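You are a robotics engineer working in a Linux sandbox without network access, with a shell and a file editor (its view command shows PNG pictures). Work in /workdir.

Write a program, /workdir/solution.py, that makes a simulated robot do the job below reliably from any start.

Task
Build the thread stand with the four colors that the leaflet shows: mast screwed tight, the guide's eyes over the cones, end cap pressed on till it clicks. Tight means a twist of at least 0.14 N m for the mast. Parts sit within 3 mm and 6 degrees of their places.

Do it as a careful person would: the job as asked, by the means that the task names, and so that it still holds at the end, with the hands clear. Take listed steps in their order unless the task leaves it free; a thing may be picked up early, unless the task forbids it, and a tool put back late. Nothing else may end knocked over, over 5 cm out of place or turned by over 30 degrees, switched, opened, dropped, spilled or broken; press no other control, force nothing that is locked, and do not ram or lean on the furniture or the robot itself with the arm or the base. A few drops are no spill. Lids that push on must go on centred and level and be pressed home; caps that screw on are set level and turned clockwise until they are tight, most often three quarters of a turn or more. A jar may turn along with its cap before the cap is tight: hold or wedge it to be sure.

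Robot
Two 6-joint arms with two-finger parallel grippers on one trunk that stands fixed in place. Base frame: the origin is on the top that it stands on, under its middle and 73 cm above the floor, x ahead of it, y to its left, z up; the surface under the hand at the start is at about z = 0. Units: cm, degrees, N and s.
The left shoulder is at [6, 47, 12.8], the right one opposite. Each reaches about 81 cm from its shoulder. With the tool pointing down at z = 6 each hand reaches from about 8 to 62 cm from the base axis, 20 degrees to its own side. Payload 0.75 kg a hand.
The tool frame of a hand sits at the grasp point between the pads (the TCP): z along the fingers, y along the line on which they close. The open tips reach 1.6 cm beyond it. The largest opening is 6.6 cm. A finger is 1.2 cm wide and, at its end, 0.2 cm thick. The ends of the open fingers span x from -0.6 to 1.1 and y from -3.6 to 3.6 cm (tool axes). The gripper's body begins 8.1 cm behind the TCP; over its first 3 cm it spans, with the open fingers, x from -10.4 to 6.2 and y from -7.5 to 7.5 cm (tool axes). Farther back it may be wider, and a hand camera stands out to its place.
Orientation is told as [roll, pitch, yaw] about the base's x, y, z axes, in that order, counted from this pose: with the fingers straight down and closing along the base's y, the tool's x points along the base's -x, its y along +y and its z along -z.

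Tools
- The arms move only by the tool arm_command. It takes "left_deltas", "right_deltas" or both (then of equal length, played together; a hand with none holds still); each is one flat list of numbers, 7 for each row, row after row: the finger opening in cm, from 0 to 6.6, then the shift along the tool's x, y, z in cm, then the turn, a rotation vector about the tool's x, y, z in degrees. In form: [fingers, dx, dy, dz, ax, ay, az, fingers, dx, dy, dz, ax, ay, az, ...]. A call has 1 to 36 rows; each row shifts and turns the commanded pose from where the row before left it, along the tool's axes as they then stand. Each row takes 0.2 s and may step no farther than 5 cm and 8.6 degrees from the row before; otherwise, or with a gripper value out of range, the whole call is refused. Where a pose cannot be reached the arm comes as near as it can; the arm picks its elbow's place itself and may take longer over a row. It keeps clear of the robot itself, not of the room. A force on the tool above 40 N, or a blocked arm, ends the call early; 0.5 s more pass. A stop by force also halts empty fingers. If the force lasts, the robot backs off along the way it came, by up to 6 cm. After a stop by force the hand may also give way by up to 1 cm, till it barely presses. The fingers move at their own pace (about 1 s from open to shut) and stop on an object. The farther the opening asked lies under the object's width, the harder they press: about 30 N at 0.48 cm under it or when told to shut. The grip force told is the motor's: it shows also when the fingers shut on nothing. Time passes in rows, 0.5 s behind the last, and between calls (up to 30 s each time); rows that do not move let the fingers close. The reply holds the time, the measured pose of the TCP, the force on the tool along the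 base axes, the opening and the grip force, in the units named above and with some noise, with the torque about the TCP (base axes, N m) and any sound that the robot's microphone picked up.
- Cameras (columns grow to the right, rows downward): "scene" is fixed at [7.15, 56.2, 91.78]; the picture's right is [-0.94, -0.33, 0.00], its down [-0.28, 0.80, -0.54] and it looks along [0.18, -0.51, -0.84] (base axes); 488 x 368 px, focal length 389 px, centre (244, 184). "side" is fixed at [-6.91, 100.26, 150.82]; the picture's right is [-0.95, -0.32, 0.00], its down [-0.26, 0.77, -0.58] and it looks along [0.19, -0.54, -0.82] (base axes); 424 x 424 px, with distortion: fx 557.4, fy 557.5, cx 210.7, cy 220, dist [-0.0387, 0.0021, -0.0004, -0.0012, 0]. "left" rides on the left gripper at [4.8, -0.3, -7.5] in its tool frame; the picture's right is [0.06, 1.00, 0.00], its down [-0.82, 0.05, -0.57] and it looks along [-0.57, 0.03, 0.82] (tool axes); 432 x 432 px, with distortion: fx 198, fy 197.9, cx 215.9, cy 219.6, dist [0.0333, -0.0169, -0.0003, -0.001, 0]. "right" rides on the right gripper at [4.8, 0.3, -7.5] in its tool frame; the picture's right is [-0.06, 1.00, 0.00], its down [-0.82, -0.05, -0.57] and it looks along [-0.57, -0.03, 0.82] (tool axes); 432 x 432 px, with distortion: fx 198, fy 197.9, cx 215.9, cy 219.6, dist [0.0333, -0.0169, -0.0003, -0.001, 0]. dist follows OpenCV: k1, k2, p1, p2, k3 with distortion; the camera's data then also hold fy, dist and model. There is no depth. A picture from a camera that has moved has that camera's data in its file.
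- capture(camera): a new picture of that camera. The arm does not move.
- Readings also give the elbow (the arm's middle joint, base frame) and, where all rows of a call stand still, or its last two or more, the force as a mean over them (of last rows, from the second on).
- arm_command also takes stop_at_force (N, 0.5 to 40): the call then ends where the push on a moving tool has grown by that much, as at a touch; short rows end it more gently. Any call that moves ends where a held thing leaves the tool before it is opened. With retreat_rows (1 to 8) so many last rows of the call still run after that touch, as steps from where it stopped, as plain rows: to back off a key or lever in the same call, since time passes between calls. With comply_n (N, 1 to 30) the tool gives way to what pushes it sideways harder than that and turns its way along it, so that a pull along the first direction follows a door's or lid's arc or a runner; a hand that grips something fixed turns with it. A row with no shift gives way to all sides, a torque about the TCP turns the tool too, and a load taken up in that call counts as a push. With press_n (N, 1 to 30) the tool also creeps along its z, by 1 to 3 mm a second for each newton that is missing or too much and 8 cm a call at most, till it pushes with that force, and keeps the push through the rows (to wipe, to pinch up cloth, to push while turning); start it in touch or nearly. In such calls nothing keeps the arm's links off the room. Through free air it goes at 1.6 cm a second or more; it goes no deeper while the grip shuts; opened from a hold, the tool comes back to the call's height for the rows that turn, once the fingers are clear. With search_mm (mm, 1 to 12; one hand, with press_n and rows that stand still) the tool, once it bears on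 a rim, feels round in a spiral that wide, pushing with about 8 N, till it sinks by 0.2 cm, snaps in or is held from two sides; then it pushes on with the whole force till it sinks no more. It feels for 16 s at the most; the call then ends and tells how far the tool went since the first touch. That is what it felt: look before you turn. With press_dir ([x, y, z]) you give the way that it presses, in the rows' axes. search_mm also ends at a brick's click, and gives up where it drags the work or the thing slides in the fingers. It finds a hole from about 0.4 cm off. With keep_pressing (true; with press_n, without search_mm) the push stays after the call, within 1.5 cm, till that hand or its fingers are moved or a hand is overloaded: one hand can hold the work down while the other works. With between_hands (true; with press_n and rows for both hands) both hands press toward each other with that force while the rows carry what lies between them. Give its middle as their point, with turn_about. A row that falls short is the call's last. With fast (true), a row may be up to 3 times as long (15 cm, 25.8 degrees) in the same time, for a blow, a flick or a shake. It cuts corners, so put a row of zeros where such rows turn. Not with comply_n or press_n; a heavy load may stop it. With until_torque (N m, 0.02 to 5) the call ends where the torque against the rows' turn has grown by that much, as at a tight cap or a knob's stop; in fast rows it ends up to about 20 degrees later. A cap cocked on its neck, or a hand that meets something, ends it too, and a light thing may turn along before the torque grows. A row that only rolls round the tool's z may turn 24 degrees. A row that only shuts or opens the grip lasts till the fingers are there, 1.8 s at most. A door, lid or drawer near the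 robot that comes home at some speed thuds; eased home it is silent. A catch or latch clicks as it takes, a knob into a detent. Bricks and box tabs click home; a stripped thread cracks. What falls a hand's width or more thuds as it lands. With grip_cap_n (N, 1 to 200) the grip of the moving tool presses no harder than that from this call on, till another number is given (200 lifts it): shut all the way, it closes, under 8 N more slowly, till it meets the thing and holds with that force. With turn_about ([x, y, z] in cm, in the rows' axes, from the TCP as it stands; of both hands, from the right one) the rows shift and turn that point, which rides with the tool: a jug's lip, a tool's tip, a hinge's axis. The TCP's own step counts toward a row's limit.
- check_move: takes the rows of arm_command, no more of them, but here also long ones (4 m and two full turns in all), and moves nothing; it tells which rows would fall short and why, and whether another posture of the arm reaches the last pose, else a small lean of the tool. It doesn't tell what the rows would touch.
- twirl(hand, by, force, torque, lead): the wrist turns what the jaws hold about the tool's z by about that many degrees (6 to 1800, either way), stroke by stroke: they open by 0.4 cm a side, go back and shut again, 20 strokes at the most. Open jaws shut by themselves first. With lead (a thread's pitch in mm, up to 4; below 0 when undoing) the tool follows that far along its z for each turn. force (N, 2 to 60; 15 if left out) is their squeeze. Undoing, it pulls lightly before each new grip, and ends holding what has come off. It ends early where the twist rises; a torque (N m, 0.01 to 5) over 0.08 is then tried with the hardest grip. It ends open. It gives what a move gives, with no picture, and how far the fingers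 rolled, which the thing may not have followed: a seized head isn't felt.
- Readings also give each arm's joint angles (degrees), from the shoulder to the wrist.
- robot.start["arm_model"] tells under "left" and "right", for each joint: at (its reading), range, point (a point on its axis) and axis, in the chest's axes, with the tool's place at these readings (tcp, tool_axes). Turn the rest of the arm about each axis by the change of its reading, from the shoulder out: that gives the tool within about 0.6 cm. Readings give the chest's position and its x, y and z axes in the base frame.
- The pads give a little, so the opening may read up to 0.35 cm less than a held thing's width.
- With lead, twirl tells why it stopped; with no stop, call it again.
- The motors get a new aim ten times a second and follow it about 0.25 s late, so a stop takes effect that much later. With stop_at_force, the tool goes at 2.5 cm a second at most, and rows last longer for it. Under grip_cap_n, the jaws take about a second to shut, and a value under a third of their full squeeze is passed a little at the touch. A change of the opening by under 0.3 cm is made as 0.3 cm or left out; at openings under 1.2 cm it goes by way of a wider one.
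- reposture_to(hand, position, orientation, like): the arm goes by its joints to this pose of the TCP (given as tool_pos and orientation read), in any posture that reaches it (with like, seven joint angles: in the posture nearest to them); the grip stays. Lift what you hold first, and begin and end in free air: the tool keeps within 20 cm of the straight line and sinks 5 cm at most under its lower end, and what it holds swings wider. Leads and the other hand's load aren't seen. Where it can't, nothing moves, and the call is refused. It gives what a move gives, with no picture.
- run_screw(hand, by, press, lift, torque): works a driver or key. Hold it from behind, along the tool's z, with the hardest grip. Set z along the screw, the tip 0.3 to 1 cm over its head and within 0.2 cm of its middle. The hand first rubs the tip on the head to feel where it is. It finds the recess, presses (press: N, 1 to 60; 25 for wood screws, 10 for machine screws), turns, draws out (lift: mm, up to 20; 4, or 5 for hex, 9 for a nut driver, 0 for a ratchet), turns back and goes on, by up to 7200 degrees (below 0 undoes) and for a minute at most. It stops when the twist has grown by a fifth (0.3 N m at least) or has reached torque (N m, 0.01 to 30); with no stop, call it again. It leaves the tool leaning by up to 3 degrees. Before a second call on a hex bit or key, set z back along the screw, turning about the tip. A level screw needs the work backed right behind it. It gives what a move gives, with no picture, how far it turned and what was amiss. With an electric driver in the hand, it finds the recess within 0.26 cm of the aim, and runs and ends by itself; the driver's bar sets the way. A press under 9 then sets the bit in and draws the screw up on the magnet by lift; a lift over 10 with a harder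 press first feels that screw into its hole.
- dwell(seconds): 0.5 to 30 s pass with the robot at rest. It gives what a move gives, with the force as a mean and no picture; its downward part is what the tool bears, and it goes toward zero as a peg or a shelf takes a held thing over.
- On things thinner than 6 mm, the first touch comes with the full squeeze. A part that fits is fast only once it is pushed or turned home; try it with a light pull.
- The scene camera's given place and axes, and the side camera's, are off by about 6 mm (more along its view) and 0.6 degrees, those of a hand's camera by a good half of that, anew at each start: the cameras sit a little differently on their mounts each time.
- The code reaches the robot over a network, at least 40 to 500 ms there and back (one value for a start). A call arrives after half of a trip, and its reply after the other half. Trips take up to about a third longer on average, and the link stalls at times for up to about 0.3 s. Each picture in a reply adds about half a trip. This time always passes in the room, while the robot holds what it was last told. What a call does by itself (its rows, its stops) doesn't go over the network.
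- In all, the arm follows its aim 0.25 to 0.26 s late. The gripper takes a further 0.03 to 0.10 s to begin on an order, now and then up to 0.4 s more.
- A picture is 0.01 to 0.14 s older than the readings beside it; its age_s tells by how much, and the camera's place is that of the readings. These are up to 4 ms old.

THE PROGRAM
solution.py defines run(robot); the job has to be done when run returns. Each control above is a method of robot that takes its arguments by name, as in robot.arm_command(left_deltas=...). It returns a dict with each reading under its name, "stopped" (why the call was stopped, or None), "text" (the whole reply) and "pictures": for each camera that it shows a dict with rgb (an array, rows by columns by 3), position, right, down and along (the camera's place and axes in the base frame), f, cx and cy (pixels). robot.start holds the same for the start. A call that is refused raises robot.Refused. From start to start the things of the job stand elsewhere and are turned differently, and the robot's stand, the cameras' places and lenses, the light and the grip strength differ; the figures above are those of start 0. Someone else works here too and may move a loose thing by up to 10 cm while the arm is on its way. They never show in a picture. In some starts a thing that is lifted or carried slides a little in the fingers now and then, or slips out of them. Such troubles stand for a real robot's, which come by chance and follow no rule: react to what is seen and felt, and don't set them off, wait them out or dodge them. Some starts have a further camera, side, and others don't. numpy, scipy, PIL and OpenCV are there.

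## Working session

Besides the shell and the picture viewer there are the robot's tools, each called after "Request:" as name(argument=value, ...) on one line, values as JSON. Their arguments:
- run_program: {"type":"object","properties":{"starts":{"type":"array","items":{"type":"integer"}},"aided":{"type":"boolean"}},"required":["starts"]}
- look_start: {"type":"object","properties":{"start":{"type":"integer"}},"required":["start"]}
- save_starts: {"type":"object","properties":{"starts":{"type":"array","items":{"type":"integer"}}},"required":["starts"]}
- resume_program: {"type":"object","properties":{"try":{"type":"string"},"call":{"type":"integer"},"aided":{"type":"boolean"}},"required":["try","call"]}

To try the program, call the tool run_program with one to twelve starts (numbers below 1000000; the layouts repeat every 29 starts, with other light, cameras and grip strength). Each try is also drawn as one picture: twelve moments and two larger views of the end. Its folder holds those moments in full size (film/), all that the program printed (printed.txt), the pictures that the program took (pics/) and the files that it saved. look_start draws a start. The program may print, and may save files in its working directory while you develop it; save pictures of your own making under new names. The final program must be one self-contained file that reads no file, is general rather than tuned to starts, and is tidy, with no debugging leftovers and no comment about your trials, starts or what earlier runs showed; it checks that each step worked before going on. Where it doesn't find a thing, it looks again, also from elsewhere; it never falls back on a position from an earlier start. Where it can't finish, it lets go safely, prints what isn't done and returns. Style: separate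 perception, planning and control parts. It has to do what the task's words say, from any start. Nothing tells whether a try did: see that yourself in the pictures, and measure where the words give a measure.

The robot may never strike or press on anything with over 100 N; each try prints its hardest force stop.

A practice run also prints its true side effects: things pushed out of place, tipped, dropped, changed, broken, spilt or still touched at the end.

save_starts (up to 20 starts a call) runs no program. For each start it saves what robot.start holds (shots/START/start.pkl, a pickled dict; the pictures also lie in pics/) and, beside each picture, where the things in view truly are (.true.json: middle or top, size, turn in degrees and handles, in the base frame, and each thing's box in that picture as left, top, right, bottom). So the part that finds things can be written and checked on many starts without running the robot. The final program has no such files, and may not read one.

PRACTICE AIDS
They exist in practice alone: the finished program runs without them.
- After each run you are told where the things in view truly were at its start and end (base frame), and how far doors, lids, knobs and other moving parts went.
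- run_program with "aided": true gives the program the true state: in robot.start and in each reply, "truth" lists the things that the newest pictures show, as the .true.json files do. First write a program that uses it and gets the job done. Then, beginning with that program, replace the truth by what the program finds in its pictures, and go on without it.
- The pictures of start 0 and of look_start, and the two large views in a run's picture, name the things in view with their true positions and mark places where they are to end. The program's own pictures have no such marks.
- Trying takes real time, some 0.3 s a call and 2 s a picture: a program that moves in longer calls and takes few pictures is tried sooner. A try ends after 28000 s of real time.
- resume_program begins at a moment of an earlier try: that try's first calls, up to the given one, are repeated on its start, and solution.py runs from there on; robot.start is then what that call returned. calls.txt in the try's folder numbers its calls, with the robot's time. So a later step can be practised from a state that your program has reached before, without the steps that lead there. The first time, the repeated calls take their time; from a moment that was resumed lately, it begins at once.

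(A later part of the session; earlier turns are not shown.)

```bash
cd /workdir && cat src/80_worker.py src/90_run.py && cat dev/rec.py dev/only.py
```

```text
# ======================================================================================
# Control: looking, picking and placing
# ======================================================================================
# Tool poses (x, y, z, yaw, lean) of the left hand, mirrored for the right one, that overlook the table.
INNER_SURVEY = [(27, 17, 30, -35, 0), (31, 19, 30, -80, -12), (30, 24, 30, 100, 0)]
OUTER_SURVEY = [(26, 20, 30, 10, 15), (35, 30, 30, -20, -7), (36, 38, 31, 80, -5), (30, 47, 31, 30, -10),
                (38, 50, 30, -70, 12)]
PARKING = [(25, 36, 33, -20, 0), (24, 28, 35, -35, 0), (30, 44, 35, -10, 0), (32, 32, 38, -25, 0)]
EMPTY = 0.4  # fingers shut farther than this hold nothing


def mirrored(arm, spot, shift=(0, 0, 0)):
    x, y, z, yaw, lean = spot
    side = 1 if arm.hand == "left" else -1
    return tool_pose(np.array([x, side * y, z]) + shift, side * yaw, lean)


class Worker:
    """Single moves of the hands among the parts."""

    def __init__(self, robot):
        self.hands = Hands(robot)
        self.arms, self.room = self.hands.arms, Room(self.hands.calibration)

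    def space(self, arm):
        return Space(self.room, arm, max(arm.grip, arm.opening), arm.load, extra=[self.hands.other(arm).cloud()])

    def travel(self, arm, pose):
        space, goal = self.space(arm), arm.solve(pose)
        if goal is not None and space.gap(goal, low=True) > 0.3:
            for clearance, speed in ((3.5, 3.6), (1.5, 2.2)):
                path = space.route(arm.q, goal, clearance)
                if path is not None:
                    self.hands.follow({arm: path}, speed)
                    return
        raise Trouble(f"there is no free way for the {arm.hand} hand")

    def slide(self, arm, *poses, speed=2.0, free=True):
        """Moves along straight lines."""
        path = [arm.line(start, goal) for start, goal in zip((arm.pose,) + poses, poses)]
        self.hands.follow({arm: np.vstack(path)}, speed, free)

    def settle(self, arm, pose, tolerance):
        """Brings the fingers to where a pose has them, within a tolerance sideways."""
        for _ in range(4):
            miss = pose.p - arm.pose.p
            if np.hypot(*miss[:2]) < tolerance and abs(miss[2]) < 0.2:
                return
            self.hands.nudge(arm, miss, (0, 0, 0))

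    def park(self, arm):
        spots, space = [mirrored(arm, spot) for spot in PARKING], self.space(arm)
        if min(np.linalg.norm(arm.pose.p - spot.p) for spot in spots) > 2:
            self.travel(arm, max(spots, key=lambda spot: min(space.gap(arm.solve(spot)), 4.0)))

    def back_off(self, arm):
        space = self.space(arm)
        pose = space.backed(arm.pose) or space.backed(arm.pose, BACK_OFF / 2)
        if pose:
            self.slide(arm, pose, speed=1.6, free=False)
            arm.resume()

    def look(self, arm):
        view = self.hands.look(arm)
        if arm.load:
            if arm.opening < EMPTY:
                raise Trouble(f"the {arm.load.shape.name} has slipped out of the fingers")
            if fit_load(view, arm.load, self.room.parts):
                arm.width = arm.opening
            arm.load.doubted = abs(arm.opening - arm.width) > 0.15 or arm.load.unseen > 1
        self.room.check(view)
        return view

    def sweep(self, arms, spots, shift, take):
        """Pictures from survey poses, which lie above everything on the table."""
        views = []
        for spot in spots:
            self.hands.follow({arm: joint_path([arm.q, arm.solve(mirrored(arm, spot, shift))]) for arm in arms}, 4.2)
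            views += [take(arm) for arm in arms]
        return views

    def first_survey(self):
        """Looks over the table, calibrates the arms on the board and finds the parts."""
        hands, calibration = self.hands, self.hands.calibration
        views = [hands.picture(arm) for arm in self.arms]
        hands.follow({arm: joint_path([arm.q, arm.q - [0, 10, 0, 0, 0, 0]]) for arm in self.arms})
        for shift in ((0, 0, 0), (2, 0, 2), (-2, 0, 1)):
            views += self.sweep(self.arms, INNER_SURVEY, np.array(shift), hands.picture)
            calibration.seed_board(views)
            views += self.sweep(self.arms, OUTER_SURVEY, shift + self.board_shift(), hands.picture)
            if calibration.solve(views) > 0.9:
                self.room.take_stock(views)
                return views
        raise Trouble("the arms can't be calibrated on the board")

    def board_shift(self):
        return np.array([0.0, np.clip(self.room.board.p[1], -10, 10), 0.0])

    def survey(self, turn, step=None):
        """Looks over the table again with the empty hands, from other places for each turn."""
        arms = [arm for arm in self.arms if not arm.load]
        shift = np.array([(0, 0, 2), (3, 0, 2), (-2, 0, 3)][turn % 3])
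        for arm in sorted(self.arms, key=lambda arm: abs(arm.pose.p[1])):
            self.park(arm)
        for arm in arms:
            arm.grip = FULL_OPENING
            self.travel(arm, mirrored(arm, INNER_SURVEY[0], shift))
        views = self.sweep(arms, INNER_SURVEY, shift, self.hands.look)
        views += self.sweep(arms, OUTER_SURVEY, shift + self.board_shift(), self.hands.look)
        self.room.take_stock(views, [arm.load.shape for arm in self.arms if arm.load], step)
        return views

    def inspect(self, part):
        """Tells from close by, and from several sides, how a small part lies."""
        arm = min(self.arms, key=lambda arm: flat_distance(arm.chain.shoulder, part.middle))
        self.park(self.hands.other(arm))
        arm.grip, views = FULL_OPENING, []
        for pose in side_views(self.space(arm), part.middle):
            self.travel(arm, pose)
            views.append(self.look(arm))
        floor = np.r_[part.middle[:2], ground_height(self.room.board, part.middle)]
        self.room.parts.remove(part)
        fit = fit_resting(views, part.shape, [part.pose] + [pose.shifted(floor) for pose in rest_poses(part.shape)], self.room)
        if not fit.holds():
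            raise Trouble(f"the {part.shape.name} is not where it was")
        part.pose = fit.pose
        self.room.parts.append(part)

    def pick(self, part, arm, hold, tool, lift):
        """Picks a part up, unless a last look shows that it has to be planned anew."""
        self.park(self.hands.other(arm))
        arm.grip, before = hold.wide, part.pose
        self.travel(arm, self.space(arm).backed(tool))
        views = [self.look(arm)]
        if not self.room.refit(part, views) and filling(views, part.shape, part.pose, self.room.others(part))[1] < 0.45:
            raise Trouble(f"the {part.shape.name} is not where it was")
        planned, tool = tool, part.pose @ before.inverse() @ tool
        if np.linalg.norm(tool.p - planned.p) > 1.0:
            return
        self.slide(arm, tool @ Pose((0, 0, -0.5)))
        self.settle(arm, tool, 0.18)
        self.hands.set_grip(arm, 0)
        if abs(arm.opening - hold.width) > 0.7:
            raise Trouble(f"the fingers did not close on the {part.shape.name} as they should")
        self.take_over(arm, part, tool.p)
        righted = arm.pose.turned(rotvec(swing(part.pose.axis, lift)) * (part.shape is MAST), part.pose.p)
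        self.slide(arm, righted, righted.shifted(lift), speed=1.2)
        self.look(arm)

    def take_over(self, arm, part, grasped):
        """Makes a part the arm's load. The fingers have centred its point `grasped` between them."""
        self.room.parts.remove(part)
        pose = (arm.pose.inverse() @ part.pose).shifted([0, -arm.pose.local(grasped)[1], 0])
        arm.load, arm.width = Part(part.shape, pose), arm.opening

    def release(self, arm, pose):
        """Lets go of the load, which should come to rest at a pose, and sees where it is."""
        part = Part(arm.load.shape, pose)
        self.hands.relax(arm)
        arm.load = None
        self.room.parts.append(part)
        self.hands.set_grip(arm, arm.opening + 1.5)
        arm.resume()
        self.back_off(arm)
        view = self.hands.look(arm)
        if not self.room.refit(part, [view]):
            self.room.parts.remove(part)
            raise Trouble(f"the {part.shape.name} is not where it was put")
        return view

    def put_down(self, arm, tool):
        self.travel(arm, tool.raised(LIFT))
        self.look(arm)
        ground = ground_height(self.room.board, tool.p)
        tool = tool.raised(ground - (tool @ arm.load.pose)(arm.load.shape.corners)[:, 2].min())
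        self.slide(arm, tool.raised(0.6))
        self.slide(arm, tool.raised(-0.35), speed=0.5, free=False)
        pose = arm.pose @ arm.load.pose
        self.release(arm, flat_pose(*pose.p[:2], ground, pose.yaw))

    def recover(self):
        """After trouble: forgets a load that is gone, opens empty hands and draws them clear."""
        self.hands.send({arm: arm.still() for arm in self.arms}, grip_cap_n=200)
        for arm in self.arms:
            if arm.opening < EMPTY:
                arm.load = None
            if not arm.load and arm.grip == 0:
                self.hands.relax(arm)
                self.hands.set_grip(arm, arm.opening + 2)
            if arm.load:
                fit_load(self.hands.look(arm), arm.load, self.room.parts)
            if arm.load and self.space(arm).gap(arm.q) < 1:
                poses = [arm.pose.raised(height) for height in np.arange(0, HANDLING[arm.load.shape].entry + 3, 0.5)]
                self.slide(arm, [pose for pose in poses if arm.solve(pose) is not None][-1], speed=1.2, free=False)
            elif not arm.load and self.space(arm).gap(arm.q) < 2.5:
                self.back_off(arm)
            arm.resume()
def run(robot):
    assembler, troubles = Assembler(robot), (Trouble, robot.Refused)
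    steps = None
    try:
        colours = assembler.read_leaflet()
        print("The leaflet shows:", ", ".join(colours))
        steps = assembly_steps(colours)
        while steps:
            assembler.persist(steps[0], troubles)
            steps.pop(0)
        print("The thread stand is built.")
    except troubles as trouble:
        left = "the whole stand" if steps is None else ", ".join(step.shape.name for step in steps)
        print(f"Stopped: {trouble}. Not done: {left}.")
    try:
        assembler.clear_hands(steps[0] if steps else None)
    except troubles as trouble:
        print(f"The hands are not parked: {trouble}.")
import resource, pickle, time, traceback, json
np.set_printoptions(suppress=True, linewidth=200)
REC = {'views': [], 'calls': [], 'marks': {}, 'fits': []}
RESUME = None
NOTE = open('note.txt', 'a')
def note(*a): print(*[np.round(x, 2) if isinstance(x, (np.ndarray, float, np.floating)) else x for x in a], file=NOTE, flush=True)
def pp(p): return 'p%s t%.1f/%.0f y%.1f' % (np.round(p.p, 2), p.tilt, heading(p.axis), p.yaw)
def pr(p): return None if p is None else (p.p, p.R)
SHAPES = {s.name: s for s in INVENTORY}
def pstate(parts): return [(p.shape.name, pr(p.pose), pr(p.seat)) for p in parts]
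def unstate(l):
    out = []
    for n, p, s in l: out.append(Part(SHAPES[n], Pose(*p))); out[-1].seat = s and Pose(*s)
    return out
def _slim(v):
    d = dict(v.__dict__); d.pop('cache'); d.pop('pixels')
    for k in ('read', 'pose', 'tool', 'read_tool'): d[k] = pr(d[k])
    d['carried'] = pstate(v.carried); return d
def wrap_method(owner, name, before=None, after=None):
    inner = getattr(owner, name)
    def outer(*a, **k):
        state = before(*a, **k) if before else None
        r = inner(*a, **k)
        if after: after(state, r, *a, **k)
        return r
    setattr(owner, name, outer)
def _pic(_, v, self, arm):
    v.index = len(REC['views']); v.call = self.robot.n; REC['views'].append(v); cv2.imwrite('v%d.png' % v.index, v.pixels)
    if v.index > 70 or v.index > 18 and REC.get('step') is not None:
        for i, old in enumerate(REC['views'][:-20] if REC.get('step') is None else REC['views'][:-2]):
            if not isinstance(old, dict): REC['views'][i] = _slim(old)
wrap_method(Hands, 'picture', after=_pic)
def _look(_, v, self, arm): v.parts = pstate(self.room.parts); v.board = pr(self.room.board)
wrap_method(Worker, 'look', after=_look)
LAST = []
_fit_pose = fit_pose
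def fit_pose(*a, **k):
    f = _fit_pose(*a, **k); LAST.append(f); return f
def _refit0(self, part, views): LAST.clear(); return part.pose
def _refit1(old, r, self, part, views):
    note(' refit', part.shape.name, 'v%d' % views[0].index, len(views), pp(part.pose), 'moved', part.pose.p - old.p, ' '.join('%.2f/%d' % (f.share, f.count) for f in LAST[:1] + ([best_fit(LAST[1:])] if LAST[1:] else [])), '' if r else 'FAILED')
    REC['fits'].append((part.shape.name, [v.index for v in views], pr(old), pr(part.pose)))
wrap_method(Room, 'refit', _refit0, _refit1)
_fit_load = fit_load
def fit_load(view, load, others):
    old = load.pose; LAST.clear(); ok = _fit_load(view, load, others)
    if not LAST: note(' blind', 'v%d' % view.index, 'g%.2f' % view.opening); return ok
    f = best_fit(LAST); turn = rotvec(load.pose.R @ old.R.T); g = old.local([0, 0, 0])
    note(' load', 'v%d' % view.index, 'slid', load.pose(g), 'turned', turn, '%.2f/%d' % (f.share, f.count), 'WIDE' if len(LAST) > 5 else '', '' if ok else 'LOST', 'g%.2f' % view.opening); return ok
wrap_method(Worker, 'pick', lambda self, part, arm, hold, tool, lift: note('PICK', part.shape.name, arm.hand, 'lean %.0f' % hold.lean, pp(part.pose), 'q', arm.solve(tool).round(0)))
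wrap_method(Worker, 'put_down', lambda self, arm, tool: note('PUTDOWN', arm.hand, pp(tool)))
wrap_method(Worker, 'inspect', after=lambda _, r, self, part: note('INSPECTED', pp(part.pose)))
wrap_method(Worker, 'survey', lambda self, turn, step=None: note('SURVEY', turn))
wrap_method(Worker, 'settle', lambda self, *a: self.hands.robot.n, lambda n, r, self, arm, pose, tol: note(' settled', self.hands.robot.n - n, arm.pose.p - pose.p))
wrap_method(Worker, 'travel', after=lambda _, r, self, arm, pose: note(' travelled', arm.hand, arm.pose.p - pose.p))
wrap_method(Room, 'take_stock', after=lambda _, r, self, *a: note('STOCK', len(self.parts), 'board', self.calibration.x[-3:], *['\n   %s %s' % (p.shape.name, pp(p.pose)) for p in self.parts]))
wrap_method(Calibration, 'solve', after=lambda _, r, *a: note('CALIB', r))
wrap_method(Assembler, 'insert', lambda self, arm, step, tool: (mark(self, 'insert%d' % REC['step']), note('INSERT', arm.hand, 'q', arm.solve(tool).round(0))))
TRACE = []
def _nudge(*a): TRACE.append(a[-3].pose(a[-1]))
wrap_method(Hands, 'nudge', _nudge)
def _feel(_, r, self, arm, foot, top, up, play):
    T = np.array(TRACE + [arm.pose(foot)]) - top(foot); h = T @ up
    note('FEEL', r[0], 'off', r[1][:2], 'h', h, 'side', np.linalg.norm(T - h[:, None] * up, axis=1), 'Fz', arm.force[2])
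wrap_method(Assembler, 'feel', lambda *a: TRACE.clear(), _feel)
wrap_method(Search, 'likeliest', after=lambda _, r, self: r.any() and note('AIMED', r))
wrap_method(Assembler, 'lower', after=lambda _, r, self, arm, seat: note('LOWER', r, seat.local(arm.pose(arm.load.pose.p)), 'F', arm.force))
wrap_method(Assembler, 'press_cap', lambda self: (mark(self, 'press'), note('DOME')), lambda _, r, self: note('PRESS True'))
wrap_method(Assembler, 'start_thread', lambda self, arm: arm.pose, lambda q, r, self, arm: note('THREAD', rotvec(arm.pose.R @ q.R.T), arm.pose.p - q.p, arm.torque))
wrap_method(Assembler, 'screw', lambda self: (mark(self, 'screw'), note('SCREW')))
wrap_method(Assembler, 'tighten', after=lambda _, r, self, arm, path: note('TIGHTEN', r, arm.hand, arm.torque, 'lean', angle_between(arm.pose.axis, -UP)))
wrap_method(Assembler, 'align_guide', lambda self: (mark(self, 'align'), note('ALIGN')), lambda _, r, self: note('ALIGNED', pp(self.room.one(GUIDE).seat)))
def _seated(_, r, self, step):
    if r: note('SEATED', step.shape.name, *[pp(step.seat.inverse() @ p.seat) for p in self.room.all(step.shape) if p.seat and step.accepts(self.room.one(BASE).pose, p.pose)])
wrap_method(Assembler, 'seated', after=_seated)
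def _trouble(self, text): Exception.__init__(self, text); note('TROUBLE', text, [f.name for f in traceback.extract_stack()[-6:-1]])
Trouble.__init__ = _trouble
def _persist(self, step, troubles): REC['step'] = step.index; mark(self, 'step%d' % step.index); note('STEP', step.index, step.shape.name, 'MB', resource.getrusage(resource.RUSAGE_SELF).ru_maxrss // 1024)
wrap_method(Assembler, 'persist', _persist)
_steps = assembly_steps
def assembly_steps(colours):
    steps = _steps(colours)
    for i, s in enumerate(steps): s.index = i
    return steps[RESUME[2]['step'] if RESUME else 0:]
def mark(c, name):
    cal = c.hands.calibration
    REC['marks'].setdefault(name, pickle.loads(pickle.dumps((c.hands.robot.n, dict(step=REC['step'], cal=(cal.x, cal.mean, cal.info), parts=pstate(c.room.parts), gains=c.hands.gains,
        arms=[(a.way, a.aim, None, a.grip, a.width, a.load and pstate([a.load])) for a in c.arms])))))
_read = Assembler.read_leaflet
def read_leaflet(c):
    if not RESUME: return _read(c)
    s = RESUME[2]; cal = c.hands.calibration; cal.x, cal.mean, cal.info = s['cal']; c.hands.gains = s['gains']; c.room.parts = unstate(s['parts']); c.hands.robot.n = RESUME[0]
    c.hands.note(c.hands.robot.dwell(seconds=.5))
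    for a, (a.way, a.aim, a.play, a.grip, a.width, l) in zip(c.arms, s['arms']): a.load = l and unstate(l)[0]
    if s.get('recover'):
        for a in c.arms:
            a.way = np.zeros(6); a.resume()
            if a.load: a.aim = a.read_q.copy()
        REC['step'] = s['step']; c.recover(); c.survey(0, assembly_steps(['blue', 'white', 'black', 'beige'])[0])
    for m in c.room.all(MAST): m.screwed = s['step'] >= 9
    return ['blue', 'white', 'black', 'beige']
Assembler.read_leaflet = read_leaflet
class Logged:
    def __init__(s, robot): s.r = robot; s.start = robot.start; s.Refused = robot.Refused; s.n = 0
    def __getattr__(s, name):
        def call(**k):
            try: r = getattr(s.r, name)(**k)
            except s.Refused as e: note('REFUSED', e); raise
            s.n += 1
            if name != 'capture':
                hs = [h for h in ('left', 'right') if h + '_deltas' in k]
                note('  #%d %.1fs' % (s.n, r['clock']), {a: b for a, b in k.items() if not a.endswith('_deltas')} or '', *[
                    '%s n%d %s %s F%s T%s g%.2f/%.0f' % (h[0], len(k.get(h + '_deltas', ())) // 7, r[h + '_tool_pos'], r[h + '_orientation'], r[h + '_contact_force'], r[h + '_torque'], r[h + '_opening'], r[h + '_gripper_force']) for h in hs], r['stopped'] or '')
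                extra = [l for l in r['text'].split('\n') if 'out of reach' in l or not l.startswith(('left', 'right', 'clock', 'chest', 'stops so far'))]
                if extra: note('TEXT', ' | '.join(extra)[:300])
                REC['calls'].append((s.n, k, {a: b for a, b in r.items() if a != 'pictures'}))
            elif r.get('truth'):
                REC['calls'].append((s.n, k, {'truth': r['truth']}))
            return r
        return call
_run = run
def run(robot):
    robot = Logged(robot)
    try: _run(robot)
    except Exception: print(traceback.format_exc()[-600:]); note('CRASH', traceback.format_exc())
    note('CALLS', robot.n, 'MB', resource.getrusage(resource.RUSAGE_SELF).ru_maxrss // 1024, 'cpu', time.process_time())
    pickle.dump(dict(REC, start={k: v for k, v in robot.start.items() if k != 'pictures'}, views=[v if isinstance(v, dict) else _slim(v) for v in REC['views']]), open('log.pkl', 'wb'))
def assembly_steps(colours, _all=assembly_steps):
    return _all(colours)[:1]
def clear_hands(self, step): pass
Assembler.clear_hands = clear_hands
```

```bash
cd /workdir && cat src/70_control.py src/65_plan.py
```

```text
# ======================================================================================
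# Control: moving soft arms accurately
# ======================================================================================
class Arm:
    """One arm. Its joints trail their commands by a sag and by a play that follows the last move."""
    SAG = np.array([0.0, -0.88, -0.45, 0.0, 0.0, 0.0])
    PLAY = np.array([0.16, 0.75, 0.38, 0.17, 0.17, 0.16])
    FINE = np.array([0.0, 0.3, 0.3, 1.0, 1.0, 0.0])  # how fit each joint is for small steps
    STIFFNESS = np.array([43.0, 265.0, 227.0, 10.4, 37.0, 10.4])  # N m a radian

    def __init__(self, hand, calibration):
        self.hand, self.calibration, self.chain = hand, calibration, calibration.chains[hand]
        self.way, self.aim = np.zeros(6), None
        self.grip, self.load, self.width = FULL_OPENING, None, None

    def note(self, reply):
        turn = Rotation.from_euler("xyz", reply[self.hand + "_orientation"], degrees=True).as_matrix()
        self.read = Pose(reply[self.hand + "_tool_pos"], turn @ TOOL_DOWN)
        self.opening = reply[self.hand + "_opening"]
        self.force = np.array(reply[self.hand + "_contact_force"])
        self.torque = np.array(reply[self.hand + "_torque"])
        joints, finer = np.array(reply[self.hand + "_joint angles"])[Chain.JOINTS], self.chain.inverse(self.read)
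        self.read_q = finer if finer is not None and np.abs(finer - joints).max() < 2 else joints

    def resume(self):
        """Takes the command to be where a free arm's would be."""
        self.aim = self.read_q + self.SAG + self.way * self.PLAY

    @property
    def q(self):
        return self.read_q + self.calibration.offsets(self.hand, self.read_q)

    @property
    def pose(self):
        return self.place(self.q)[0]

    def place(self, q):
        """The true tool pose and a point on each joint's axis, for true joint angles."""
        tool, _, joints = self.chain.forward(q)
        return tool.shifted(self.calibration.shift(self.hand)), joints

    def solve(self, pose):
        return self.chain.inverse(pose.shifted(-self.calibration.shift(self.hand)))

    def line(self, start, goal):
        """Postures along a straight line between two tool poses."""
        count = int(max(np.linalg.norm(goal.p - start.p), np.linalg.norm(rotvec(start.R.T @ goal.R)) / 4) / 1.5) + 2
        path = [self.solve(start.toward(goal, share)) for share in np.linspace(0, 1, count)]
        if any(q is None for q in path):
            raise Trouble("a place is out of reach")

    def steer(self, q, point):
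        """The joints' steps for each cm that a point of the tool is to go along x, y and z."""
        tool, axes, joints = self.chain.forward(q)
        return self.FINE[:, None] * np.linalg.pinv(Chain.jacobian(axes, joints, tool(point))[3:] * self.FINE)

    def bend(self, q, force):
        """How far the joints' command must lie beyond a posture for the tool to push with a force."""
        tool, axes, joints = self.chain.forward(q)
        return np.degrees(cross(axes, tool.p - joints) @ force / 100 / self.STIFFNESS)

    def cloud(self):
        tool, joints = self.place(self.q)
        links = np.vstack([np.linspace(joints[1], joints[2], 12), np.linspace(joints[2], joints[4], 12)])
        hand = np.vstack([HAND_BODY.cloud[::5], finger_shape(round(self.opening, 1)).cloud[::3]])
        return np.vstack([tool(hand)] + [links + 4 * side for side in np.vstack([np.eye(3), -np.eye(3)])])

    def paced(self, path, speed):
        """The path cut into rows of at most `speed` cm, with a gentle start and end."""
        poses = [self.chain.forward(q)[0] for q in path]
        length = np.r_[0, np.cumsum([max(np.linalg.norm(b.p - a.p), 0.55 * np.linalg.norm(rotvec(a.R.T @ b.R)), 1e-6)
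                                     for a, b in zip(poses, poses[1:])])]
        steps = next(s for s in (np.minimum(np.minimum(np.arange(1, n + 1), np.arange(n, 0, -1) - 0.4) / 2.5, 1)
                                 for n in itertools.count(1)) if speed * s.sum() >= length[-1])
        at = np.cumsum(steps) / steps.sum() * length[-1]
        return np.stack([np.interp(at, length, path[:, j]) for j in range(6)], 1)

    def rows(self, postures):
        """The rows that take the arm through these true postures."""
        rows, last, pose = [], self.q, self.chain.forward(self.aim)[0]
        for q in postures:
            moves = np.abs(q - last) > 0.15 * self.PLAY
            self.way, last = np.where(moves, np.sign(q - last), self.way), np.where(moves, q, last)
            offsets = self.calibration.offsets(self.hand, q - self.calibration.offsets(self.hand, q))
            self.aim = q - offsets + self.SAG + self.way * self.PLAY
            goal = self.chain.forward(self.aim)[0]
            count = int(max(np.linalg.norm(goal.p - pose.p) / 4.9, np.linalg.norm(rotvec(pose.R.T @ goal.R)) / 8.5)) + 1
            for k in range(count):
                step = pose.toward(goal, k / count).inverse() @ pose.toward(goal, (k + 1) / count)
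                rows.append([self.grip, *step.p, *rotvec(step.R)])
            pose = goal
        return rows

    def still(self, count=1):
        return [[self.grip, 0, 0, 0, 0, 0, 0]] * count


class Hands:
    """Both arms and their cameras."""

    def __init__(self, robot):
        self.robot = robot
        self.calibration = Calibration({hand: Chain(robot.start, hand) for hand in ("left", "right")})
        self.arms = self.left, self.right = [Arm(hand, self.calibration) for hand in ("left", "right")]
        self.gains = {hand: np.ones(3) for hand in ("left", "right")}
        self.heard = ""
        self.note(robot.start)
        for arm in self.arms:
            arm.resume()

    def other(self, arm):
        return self.right if arm is self.left else self.left

    def note(self, reply):
        self.heard += str(reply.get("heard") or "")
        for arm in self.arms:
            arm.note(reply)
        return reply

    def send(self, rows, **options):
        """Plays rows for one or both arms; tells whether they ended at the torque asked for."""
        count = max(len(own) for own in rows.values())
        rows = {arm: own + arm.still(count - len(own)) for arm, own in rows.items()}
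        for first in range(0, count, 36):
            deltas = {arm.hand + "_deltas": [float(v) for row in own[first:first + 36] for v in row]
                      for arm, own in rows.items()}
            stopped = self.note(self.robot.arm_command(**deltas, **options))["stopped"]
            if stopped:
                for arm in rows:
                    arm.way, arm.aim = np.zeros(6), arm.read_q.copy()
                if "until_torque" in options and "torque" in stopped:
                    return True
                raise Trouble(stopped)
        return False

    def follow(self, paths, speed=3.5, free=True, **options):
        """Moves arms along paths of true postures. `free` tells that nothing is in the way."""
        stopped = self.send({arm: arm.rows(arm.paced(path, speed)) for arm, path in paths.items()}, **options)
        if free and not stopped:
            for arm in paths:
                arm.resume()
        return stopped

    def set_grip(self, arm, opening, **options):
        arm.grip = float(np.clip(opening, 0, FULL_OPENING))
        self.send({arm: arm.still(2)}, **options)

    def relax(self, arm):
        """Takes out of the command whatever pushes on the work, so that nothing springs on release."""
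        arm.way = np.zeros(6)
        self.send({arm: arm.rows([arm.q]) + arm.still()})

    def nudge(self, arm, shift, point):
        """A small step of a point of the tool. It goes most of the way sideways, so as not to overshoot."""
        q, arm.way = arm.q, arm.way * (arm.FINE > 0)
        self.follow({arm: np.array([q, q + arm.steer(q, point) @ (shift * [0.8, 0.8, 1.0])])})

    def picture(self, arm):
        picture = self.robot.capture(camera=arm.hand)["pictures"][arm.hand]
        view = View(picture, arm.hand, arm.read_q, arm.read, arm.opening)
        self.gains[arm.hand] = view.balance(self.gains[arm.hand])
        return view

    def look(self, arm):
        view = self.picture(arm)
        self.calibration.add(view)
        return view
# ======================================================================================
# Planning: steps, holds and relays
# ======================================================================================
LIFT = 4.0
HOVER = 1.6


class Hold:
    """The tool's pose on a part, the part's width between the pads, and how little it is liked."""

    def __init__(self, pose, width, cost=0.0):
        self.pose, self.width = pose, width
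        self.lean = angle_between(pose.axis, -UP)
        self.cost = cost + (self.lean / 15) ** 2
        self.wide, self.loose = min(width + 2.1, FULL_OPENING), min(width + 1.4, FULL_OPENING)


def held(load, width):
    """The hold that the hand has on its load."""
    pose = load.pose.inverse()
    return Hold(flat_pose(0, 0, 0, 90 - heading(pose.R[:, 1])) @ pose if load.shape.spins else pose, width)


def round_holds(height, width, leans, back=0.0, cost=0.0):
    return [Hold(tool_pose(UP * height, 0, lean) @ Pose((0, 0, -back)), width, cost) for lean in leans]


def guide_holds(y, width, cost=0.0):
    """Holds across the guide's stem or hub, as low as the finger tips allow. The camera should look
    at it steeply and from the hub's side, or else the bar hides much."""
    holds = []
    for yaw, lean in itertools.product((90, -90), np.radians(range(-40, 41, 10))):
        pose = tool_pose((0, y, 0.25 + 1.6 * np.cos(lean) + 0.65 * abs(np.sin(lean))), yaw, np.degrees(lean))
        flatness = max(0, np.degrees(lean) - 10) / 12
        holds.append(Hold(pose.shifted(pose.axis * [0, -0.6, 0]), width, cost + flatness ** 2 + (1 + flatness) * (yaw == 90)))
    return holds


class Handling:
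    """How a sort of part is held and fitted. It meets its pin `entry` above its seat and goes on if it is
    within `play` of it, in a hold that leans by `lean` at most. Set down tipped by up to `slack`, it rights
    itself. `relay` is the cost of setting it down on its way."""

    def __init__(self, holds, entry, play, lean, slack, relay=6.0):
        self.holds, self.entry, self.play, self.lean, self.slack, self.relay = holds, entry, play, lean, slack, relay


HANDLING = {
    HOLDER: Handling(round_holds(2.4, 3.8, (0, 10, 20, 30, 40), 0.2) + round_holds(2.0, 3.9, (-60, 60)), 6.2, 0.18, 43, 22),
    MAST: Handling(round_holds(19.6, 2.5, (0, 8, 15, 22, 30)), 0.86, 0.11, 36, 0, relay=40.0),
    GUIDE: Handling(guide_holds(-2.9, 1.2) + guide_holds(0.0, 2.6, 3.0), 2.55, 0.14, 50, 0),
    CAP: Handling(round_holds(1.0, 2.1, (0, 10, 20, 30), 1.05) + round_holds(1.0, 2.1, (-55, 55), 1.05), 1.15, 0.16, 38, 22),
    **{cone: Handling(round_holds(7.2, 4.4, (0, 10, 20, 30, 40, 48)) + round_holds(6.5, 4.4, (-52, -44, 44, 52), cost=1.0),
                      5.75, 0.5, 58, 8) for cone in CONES.values()},
}
# The low edge of the shut finger tips on the cap's middle (off it, the cap binds); the fingers astride the guide's bar.
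DOME_HOLDS = [Hold(tool_pose(UP * CAP_HEIGHT, yaw, lean) @ Pose((-1.1, 0, -1.6)), 0.0)
              for yaw in range(0, 360, 20) for lean in (10, 20, 30)]
BAR_HOLDS = [Hold(tool_pose((x, -4.9, 1.2), yaw, lean), 1.0)
             for x in (-8.5, 8.5) for yaw in (0, 180) for lean in range(-30, 31, 15)]


class Search:
    """Where a pin may really be, as offsets from where it is seen, after each miss."""
    OFFSETS = block(np.linspace(-0.8, 0.8, 41), np.linspace(-0.8, 0.8, 41), (0,))

    def __init__(self, play):
        self.play, self.odds = play, (1 + np.sum(self.OFFSETS ** 2, 1) / (1.5 * play) ** 2) ** -2

    def missed(self, offset):
        self.odds *= 1 - 0.7 * np.exp(-np.sum((self.OFFSETS - offset)[:, :2] ** 2, 1) / self.play ** 2)

    def likeliest(self):
        return self.OFFSETS[ndimage.gaussian_filter(self.odds.reshape(41, 41), 2.5).argmax()]


class Step:
    """Fitting one part: its seat on the base, and the part that it goes onto."""

    def __init__(self, shape, on_support, support=BASE, support_seat=(0, 0, 0)):
        self.shape, self.on_support, self.support = shape, on_support, support
        self.seat, self.handling = Pose(on_support + support_seat), HANDLING[shape]

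    def stations(self, base):
        """Poses of the part on its pin, from the seat upward."""
        return [base @ self.seat.raised(height) for height in np.arange(0, self.handling.entry, 1.0)]

    def accepts(self, base, pose):
        """Whether a part at this pose sits on the seat."""
        at = (base @ self.seat).inverse() @ pose
        wobble = 0.06 * self.seat.p[2]
        return (np.hypot(*at.p[:2]) < 0.45 + wobble and -0.9 < at.p[2] < (0.8 if self.shape is CAP else 0.45)
                and at.tilt < (4 if self.shape is MAST else 9) and (self.shape.spins or abs(at.yaw) < 2.5))


def assembly_steps(colours):
    """The leaflet's steps in their order. The mast's seat is the start of its thread."""
    mast = BOSS + UP * MAST_SEATED
    return ([Step(HOLDER, pin + UP * 0.1) for pin in PINS]
            + [Step(CONES[colour], pin + UP * 0.55) for colour, pin in zip(colours, PINS)]
            + [Step(MAST, BOSS + UP * MAST_STARTED), Step(GUIDE, UP * COLLAR[1], MAST, mast),
               Step(CAP, UP * HUB_HEIGHT, GUIDE, mast + UP * COLLAR[1])])


def look_alikes(shape, pose, count=24):
    """The poses in which a part looks just as in this one."""
    if not shape.spins:
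        return [pose]
    plain = Pose(pose.p, rot(UP * heading(pose.axis)) @ rot([0, pose.tilt, 0]))
    return [plain @ flat_pose(0, 0, 0, 360 * k / count) for k in range(count)]


def cheapest(options):
    return min(options, key=lambda option: option[0], default=(np.inf,))


class Planner:
    """Finds the easiest way to bring a part to its seat: straight there, or by way of a free spot,
    where it changes hands or holds."""

    def __init__(self, room, arms, step):
        self.room, self.arms, self.step, self.shape = room, arms, step, step.shape
        self.seat = room.one(BASE).pose @ step.seat
        self.candidates = [part for part in room.all(self.shape) if not part.seat]
        self.lone = self.candidates[0] if len(self.candidates) == 1 else None
        self.space = functools.cache(lambda arm, opening, ignore: Space(room, arm, opening, ignore=ignore))
        self.fitting, self.from_spot = functools.cache(self._fitting), functools.cache(self._from_spot)

    def lift(self, pose):
        """The shift that frees a part, also from its pin."""
        on_pin = np.hypot(*self.seat.local(pose.p)[:2]) < 2 and self.seat.local(pose.p)[2] > -1
        return self.seat.axis * (self.step.handling.entry + HOVER) if on_pin else UP * LIFT

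    def taking(self, arm, hold, pose, part, count=24, limit=np.inf):
        """(cost, tool pose) for picking a part up."""
        tools = [alike @ hold.pose for alike in look_alikes(self.shape, pose, count)]
        options = [((pose.tilt > 45) * (angle_between(tool.axis, -UP) / 25) ** 2, tool)
                   for tool in tools if abs(tool.R[2, 1]) < 0.4 and tool.axis[2] < -0.6]
        return self.space(arm, hold.wide, part).best(options, self.lift(pose), limit)

    def _fitting(self, arm, hold):
        """(cost, tool pose) for putting a held part on its seat."""
        if hold.lean > self.step.handling.lean:
            return np.inf, None
        options = [(hold.cost, alike @ hold.pose) for alike in look_alikes(self.shape, self.seat)]
        return self.space(arm, hold.loose, self.lone).best(options, self.seat.axis * (self.step.handling.entry + HOVER))

    def setting(self, arm, hold, spot, limit):
        """(cost, tool pose) for setting a held part down on a spot, tipped if the hold leans far."""
        tipped = min(self.step.handling.slack, max(0, hold.lean - 36)) * np.sign(hold.pose.axis[0])
        pose = Pose(R=rot([0, tipped, 0]))
        tips = (pose @ hold.pose)(finger_shape(round(hold.loose, 1)).corners)
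        tool = pose.raised(-min(pose(self.shape.corners)[:, 2].min(), tips[:, 2].min() - 0.1)) @ hold.pose
        options = [(hold.cost / 4, alike @ tool) for alike in look_alikes(self.shape, spot, 12)]
        return self.space(arm, hold.loose, self.lone).best(options, UP * LIFT, limit)

    def spots(self):
        """Poses on the board, or on the table before it, with room all round; the nearest to the seat first."""
        board, obstacles = self.room.board, self.space(self.arms[0], FULL_OPENING, self.lone).obstacles
        found, yaws = [], [0] if self.shape.spins else range(0, 360, 30)
        for x, y, yaw in itertools.product((-21, -18, -9, -6, -3, 0, 3, 6, 9), range(-36, 37, 4), yaws):
            pose = board @ flat_pose(x, y, 0, yaw)
            outline = pose(self.shape.corners[::3] * [1, 1, 0])[:, None] + ring(1.5, 0.0, count=4)
            ground = ground_height(board, outline)
            pose.p[2] = ground.max()
            if np.ptp(ground) == 0 and outline[..., 0].min() > 9 and self.shape.distance(pose.local(obstacles)) > 2.0:
                found.append(pose)
        return sorted(found, key=lambda pose: flat_distance(pose.p, self.seat.p))

    def finishes(self):
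        """The arms and holds that can fit the part, the best first: (cost, arm, hold)."""
        options = [(self.fitting(arm, hold)[0], arm, hold) for arm in self.arms for hold in self.step.handling.holds]
        return sorted((option for option in options if option[0] < np.inf), key=lambda option: option[0])

    def _from_spot(self, spot):
        best = self.finishes[0][0] + 12
        for cost, arm, hold in self.finishes:
            if cost < best:
                best = min(best, cost + self.taking(arm, hold, spot, self.lone, 12, best - cost)[0])
        return best if best < self.finishes[0][0] + 12 else np.inf

    def relaying(self, arm, hold, limit):
        """(cost, tool pose) for setting a held part down so that it gets to its seat from there."""
        best = (np.inf, None)
        floor = self.step.handling.relay + self.finishes[0][0] if self.finishes else np.inf
        for spot in self.spots if floor < limit else ():
            bound = min(limit, best[0] - 0.5) - floor
            cost, tool = self.setting(arm, hold, spot, bound) if bound > 0 else (np.inf, None)
            if tool:
                best = cheapest([best, (cost + self.step.handling.relay + self.from_spot(spot), tool)])
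        return best

    def destination(self, arm, hold):
        """Where to take a held part: (tool pose, whether that is its seat)."""
        cost, tool = self.fitting(arm, hold)
        relay = self.relaying(arm, hold, cost - 1)
        if min(cost, relay[0]) == np.inf:
            return self.aside(arm, hold), False
        return (relay[1], False) if relay[0] < cost - 1 else (tool, True)

    def aside(self, arm, hold):
        """A tool pose that sets a held part down on any free spot."""
        for spot in self.spots:
            tool = self.setting(arm, hold, spot, np.inf)[1]
            if tool:
                return tool
        raise Trouble(f"there is no room to set the {self.shape.name} down")

    def grasp(self):
        """Which part to pick up and how: (part, arm, hold, tool pose)."""
        takes = [(*self.taking(arm, hold, part.pose, part), part, arm, hold)
                 for part in self.candidates for arm in self.arms for hold in self.step.handling.holds]
        takes = sorted((take for take in takes if take[1]), key=lambda take: take[0] + take[4].cost / 4)
        best = cheapest((cost + self.fitting(arm, hold)[0], part, arm, hold, tool) for cost, tool, part, arm, hold in takes)
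        tried = set()
        for cost, tool, part, arm, hold in takes:
            if (arm, hold) not in tried:
                tried.add((arm, hold))
                best = cheapest([best, (cost + self.relaying(arm, hold, best[0] - cost - 0.5)[0], part, arm, hold, tool)])
        if best[0] == np.inf:
            raise Trouble(f"there is no {self.shape.name} that can be brought to its seat")
        return best[1:]


def thread_axis(base, mast):
    """The frame that the mast turns in, from where its collar is seen, half way down the thread."""
    collar = base.local(mast(UP * np.mean(COLLAR)))
    return base @ Pose((*collar[:2], BOSS[2] + (MAST_STARTED + MAST_SEATED) / 2))


def strokes(space, axis, hold):
    """The clockwise turns, in steps of 10 degrees, that a hand can make round the mast: lists of tool poses."""
    runs, last = [[]], None
    for angle in range(0, 720, 10):
        tool = axis @ flat_pose(0, 0, 0, -angle) @ hold
        q = space.posture(tool)
        if q is None or q[2] < 27 or abs(q[3]) > 50 or abs(q[5]) > 160:
            runs, q = runs + [[]], None
        elif last is not None and np.abs(q - last).max() > 30:
            runs.append([tool])
        else:
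            runs[-1].append(tool)
        last = q
    return runs


def stroke(space, axis, hold):
    return max(strokes(space, axis, hold), key=len)


def screwing_plan(room, arms, mast):
    """The arm and the hold that turn the mast best: (arm, hold)."""
    options = []
    for arm, hold in itertools.product(arms, round_holds(19.4, 2.5, (0, 4, 8, 12, 16, 22, 30))):
        space = Space(room, arm, hold.wide, ignore=mast)
        tools = stroke(space, mast.pose, hold.pose)
        if len(tools) > 5 and space.backed(tools[len(tools) // 2]):
            worst = max(strain(space.posture(tool) * [1, 1, 1, 1, 1, 0]) for tool in tools)
            options.append((40 / len(tools) + hold.lean / 5 + worst, arm, hold))
    if not options:
        raise Trouble("no hand can turn the mast")
    return cheapest(options)[1:]


def touching_plan(room, arms, part, holds):
    """The arm and the hold, of these, in which a fitted part is best reached: (arm, hold)."""
    spaces = [Space(room, arm, holds[0].wide, ignore=part) for arm in arms]
    best = cheapest((space.best([(hold.cost, part.pose @ hold.pose)], UP)[0], space.arm, hold)
                    for space in spaces for hold in holds)
    if best[0] == np.inf:
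        raise Trouble(f"no hand can reach the {part.shape.name}")
    return best[1:]


def side_views(space, point):
    """Up to three tool poses from which the hand's camera sees a point from close by and from different sides."""
    outward, found = heading(point - space.arm.chain.shoulder), []
    for side in (-70, 0, 70):
        tools = [tool_pose(point, outward + side + turn, lean) @ Pose((-1, 0, -back))
                 for turn in (-20, 0, 20) for lean in (10, 25, 40) for back in (8, 12)]
        options = [(strain(q) + abs(tool.tilt - 155) / 15 + np.linalg.norm(tool.p - point) / 4, tool)
                   for tool in tools for q in [space.posture(tool)] if q is not None and space.gap(q) > 2.5]
        found += cheapest(options)[1:]
    return found


def peeks(space, view, part):
    """Shifts of the hand after which a part shows well past the fingers and their load, and a held
    mast's socket shows against a plain patch of the base; the best first."""
    def cost(shift):
        points, _ = contour(view, [part.pose(piece) - shift for piece in part.shape.pieces], in_front)
        return np.linalg.norm(shift) - min(len(points), 42) / 3

    def free(shift):
        ways = [space.posture(view.tool.shifted(shift * share)) for share in (0.5, 1.0)]
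        return not shift.any() or all(q is not None and space.gap(q) > 0.8 for q in ways)

    in_front = blockers(view, [])
    if space.load.shape is MAST:
        shifts = sorted((PLAIN_PATCHES - backdrop(view, view.tool @ space.load.pose, part.pose)) @ part.pose.R.T, key=cost)
        shifts += [shift + 0.7 * part.pose.R[:, 1] for shift in shifts] + [np.zeros(3)]
    else:
        reaches = (2.0, 4.0) if cost(np.zeros(3)) <= -14 else (1.5, 3.0, 4.5, 6.0, 8.0)
        shifts = sorted(np.vstack([np.zeros(3)] + [ring(reach, 0.0, count=int(3 * reach)) for reach in reaches]), key=cost)
    return itertools.islice(filter(free, shifts), 5)
```

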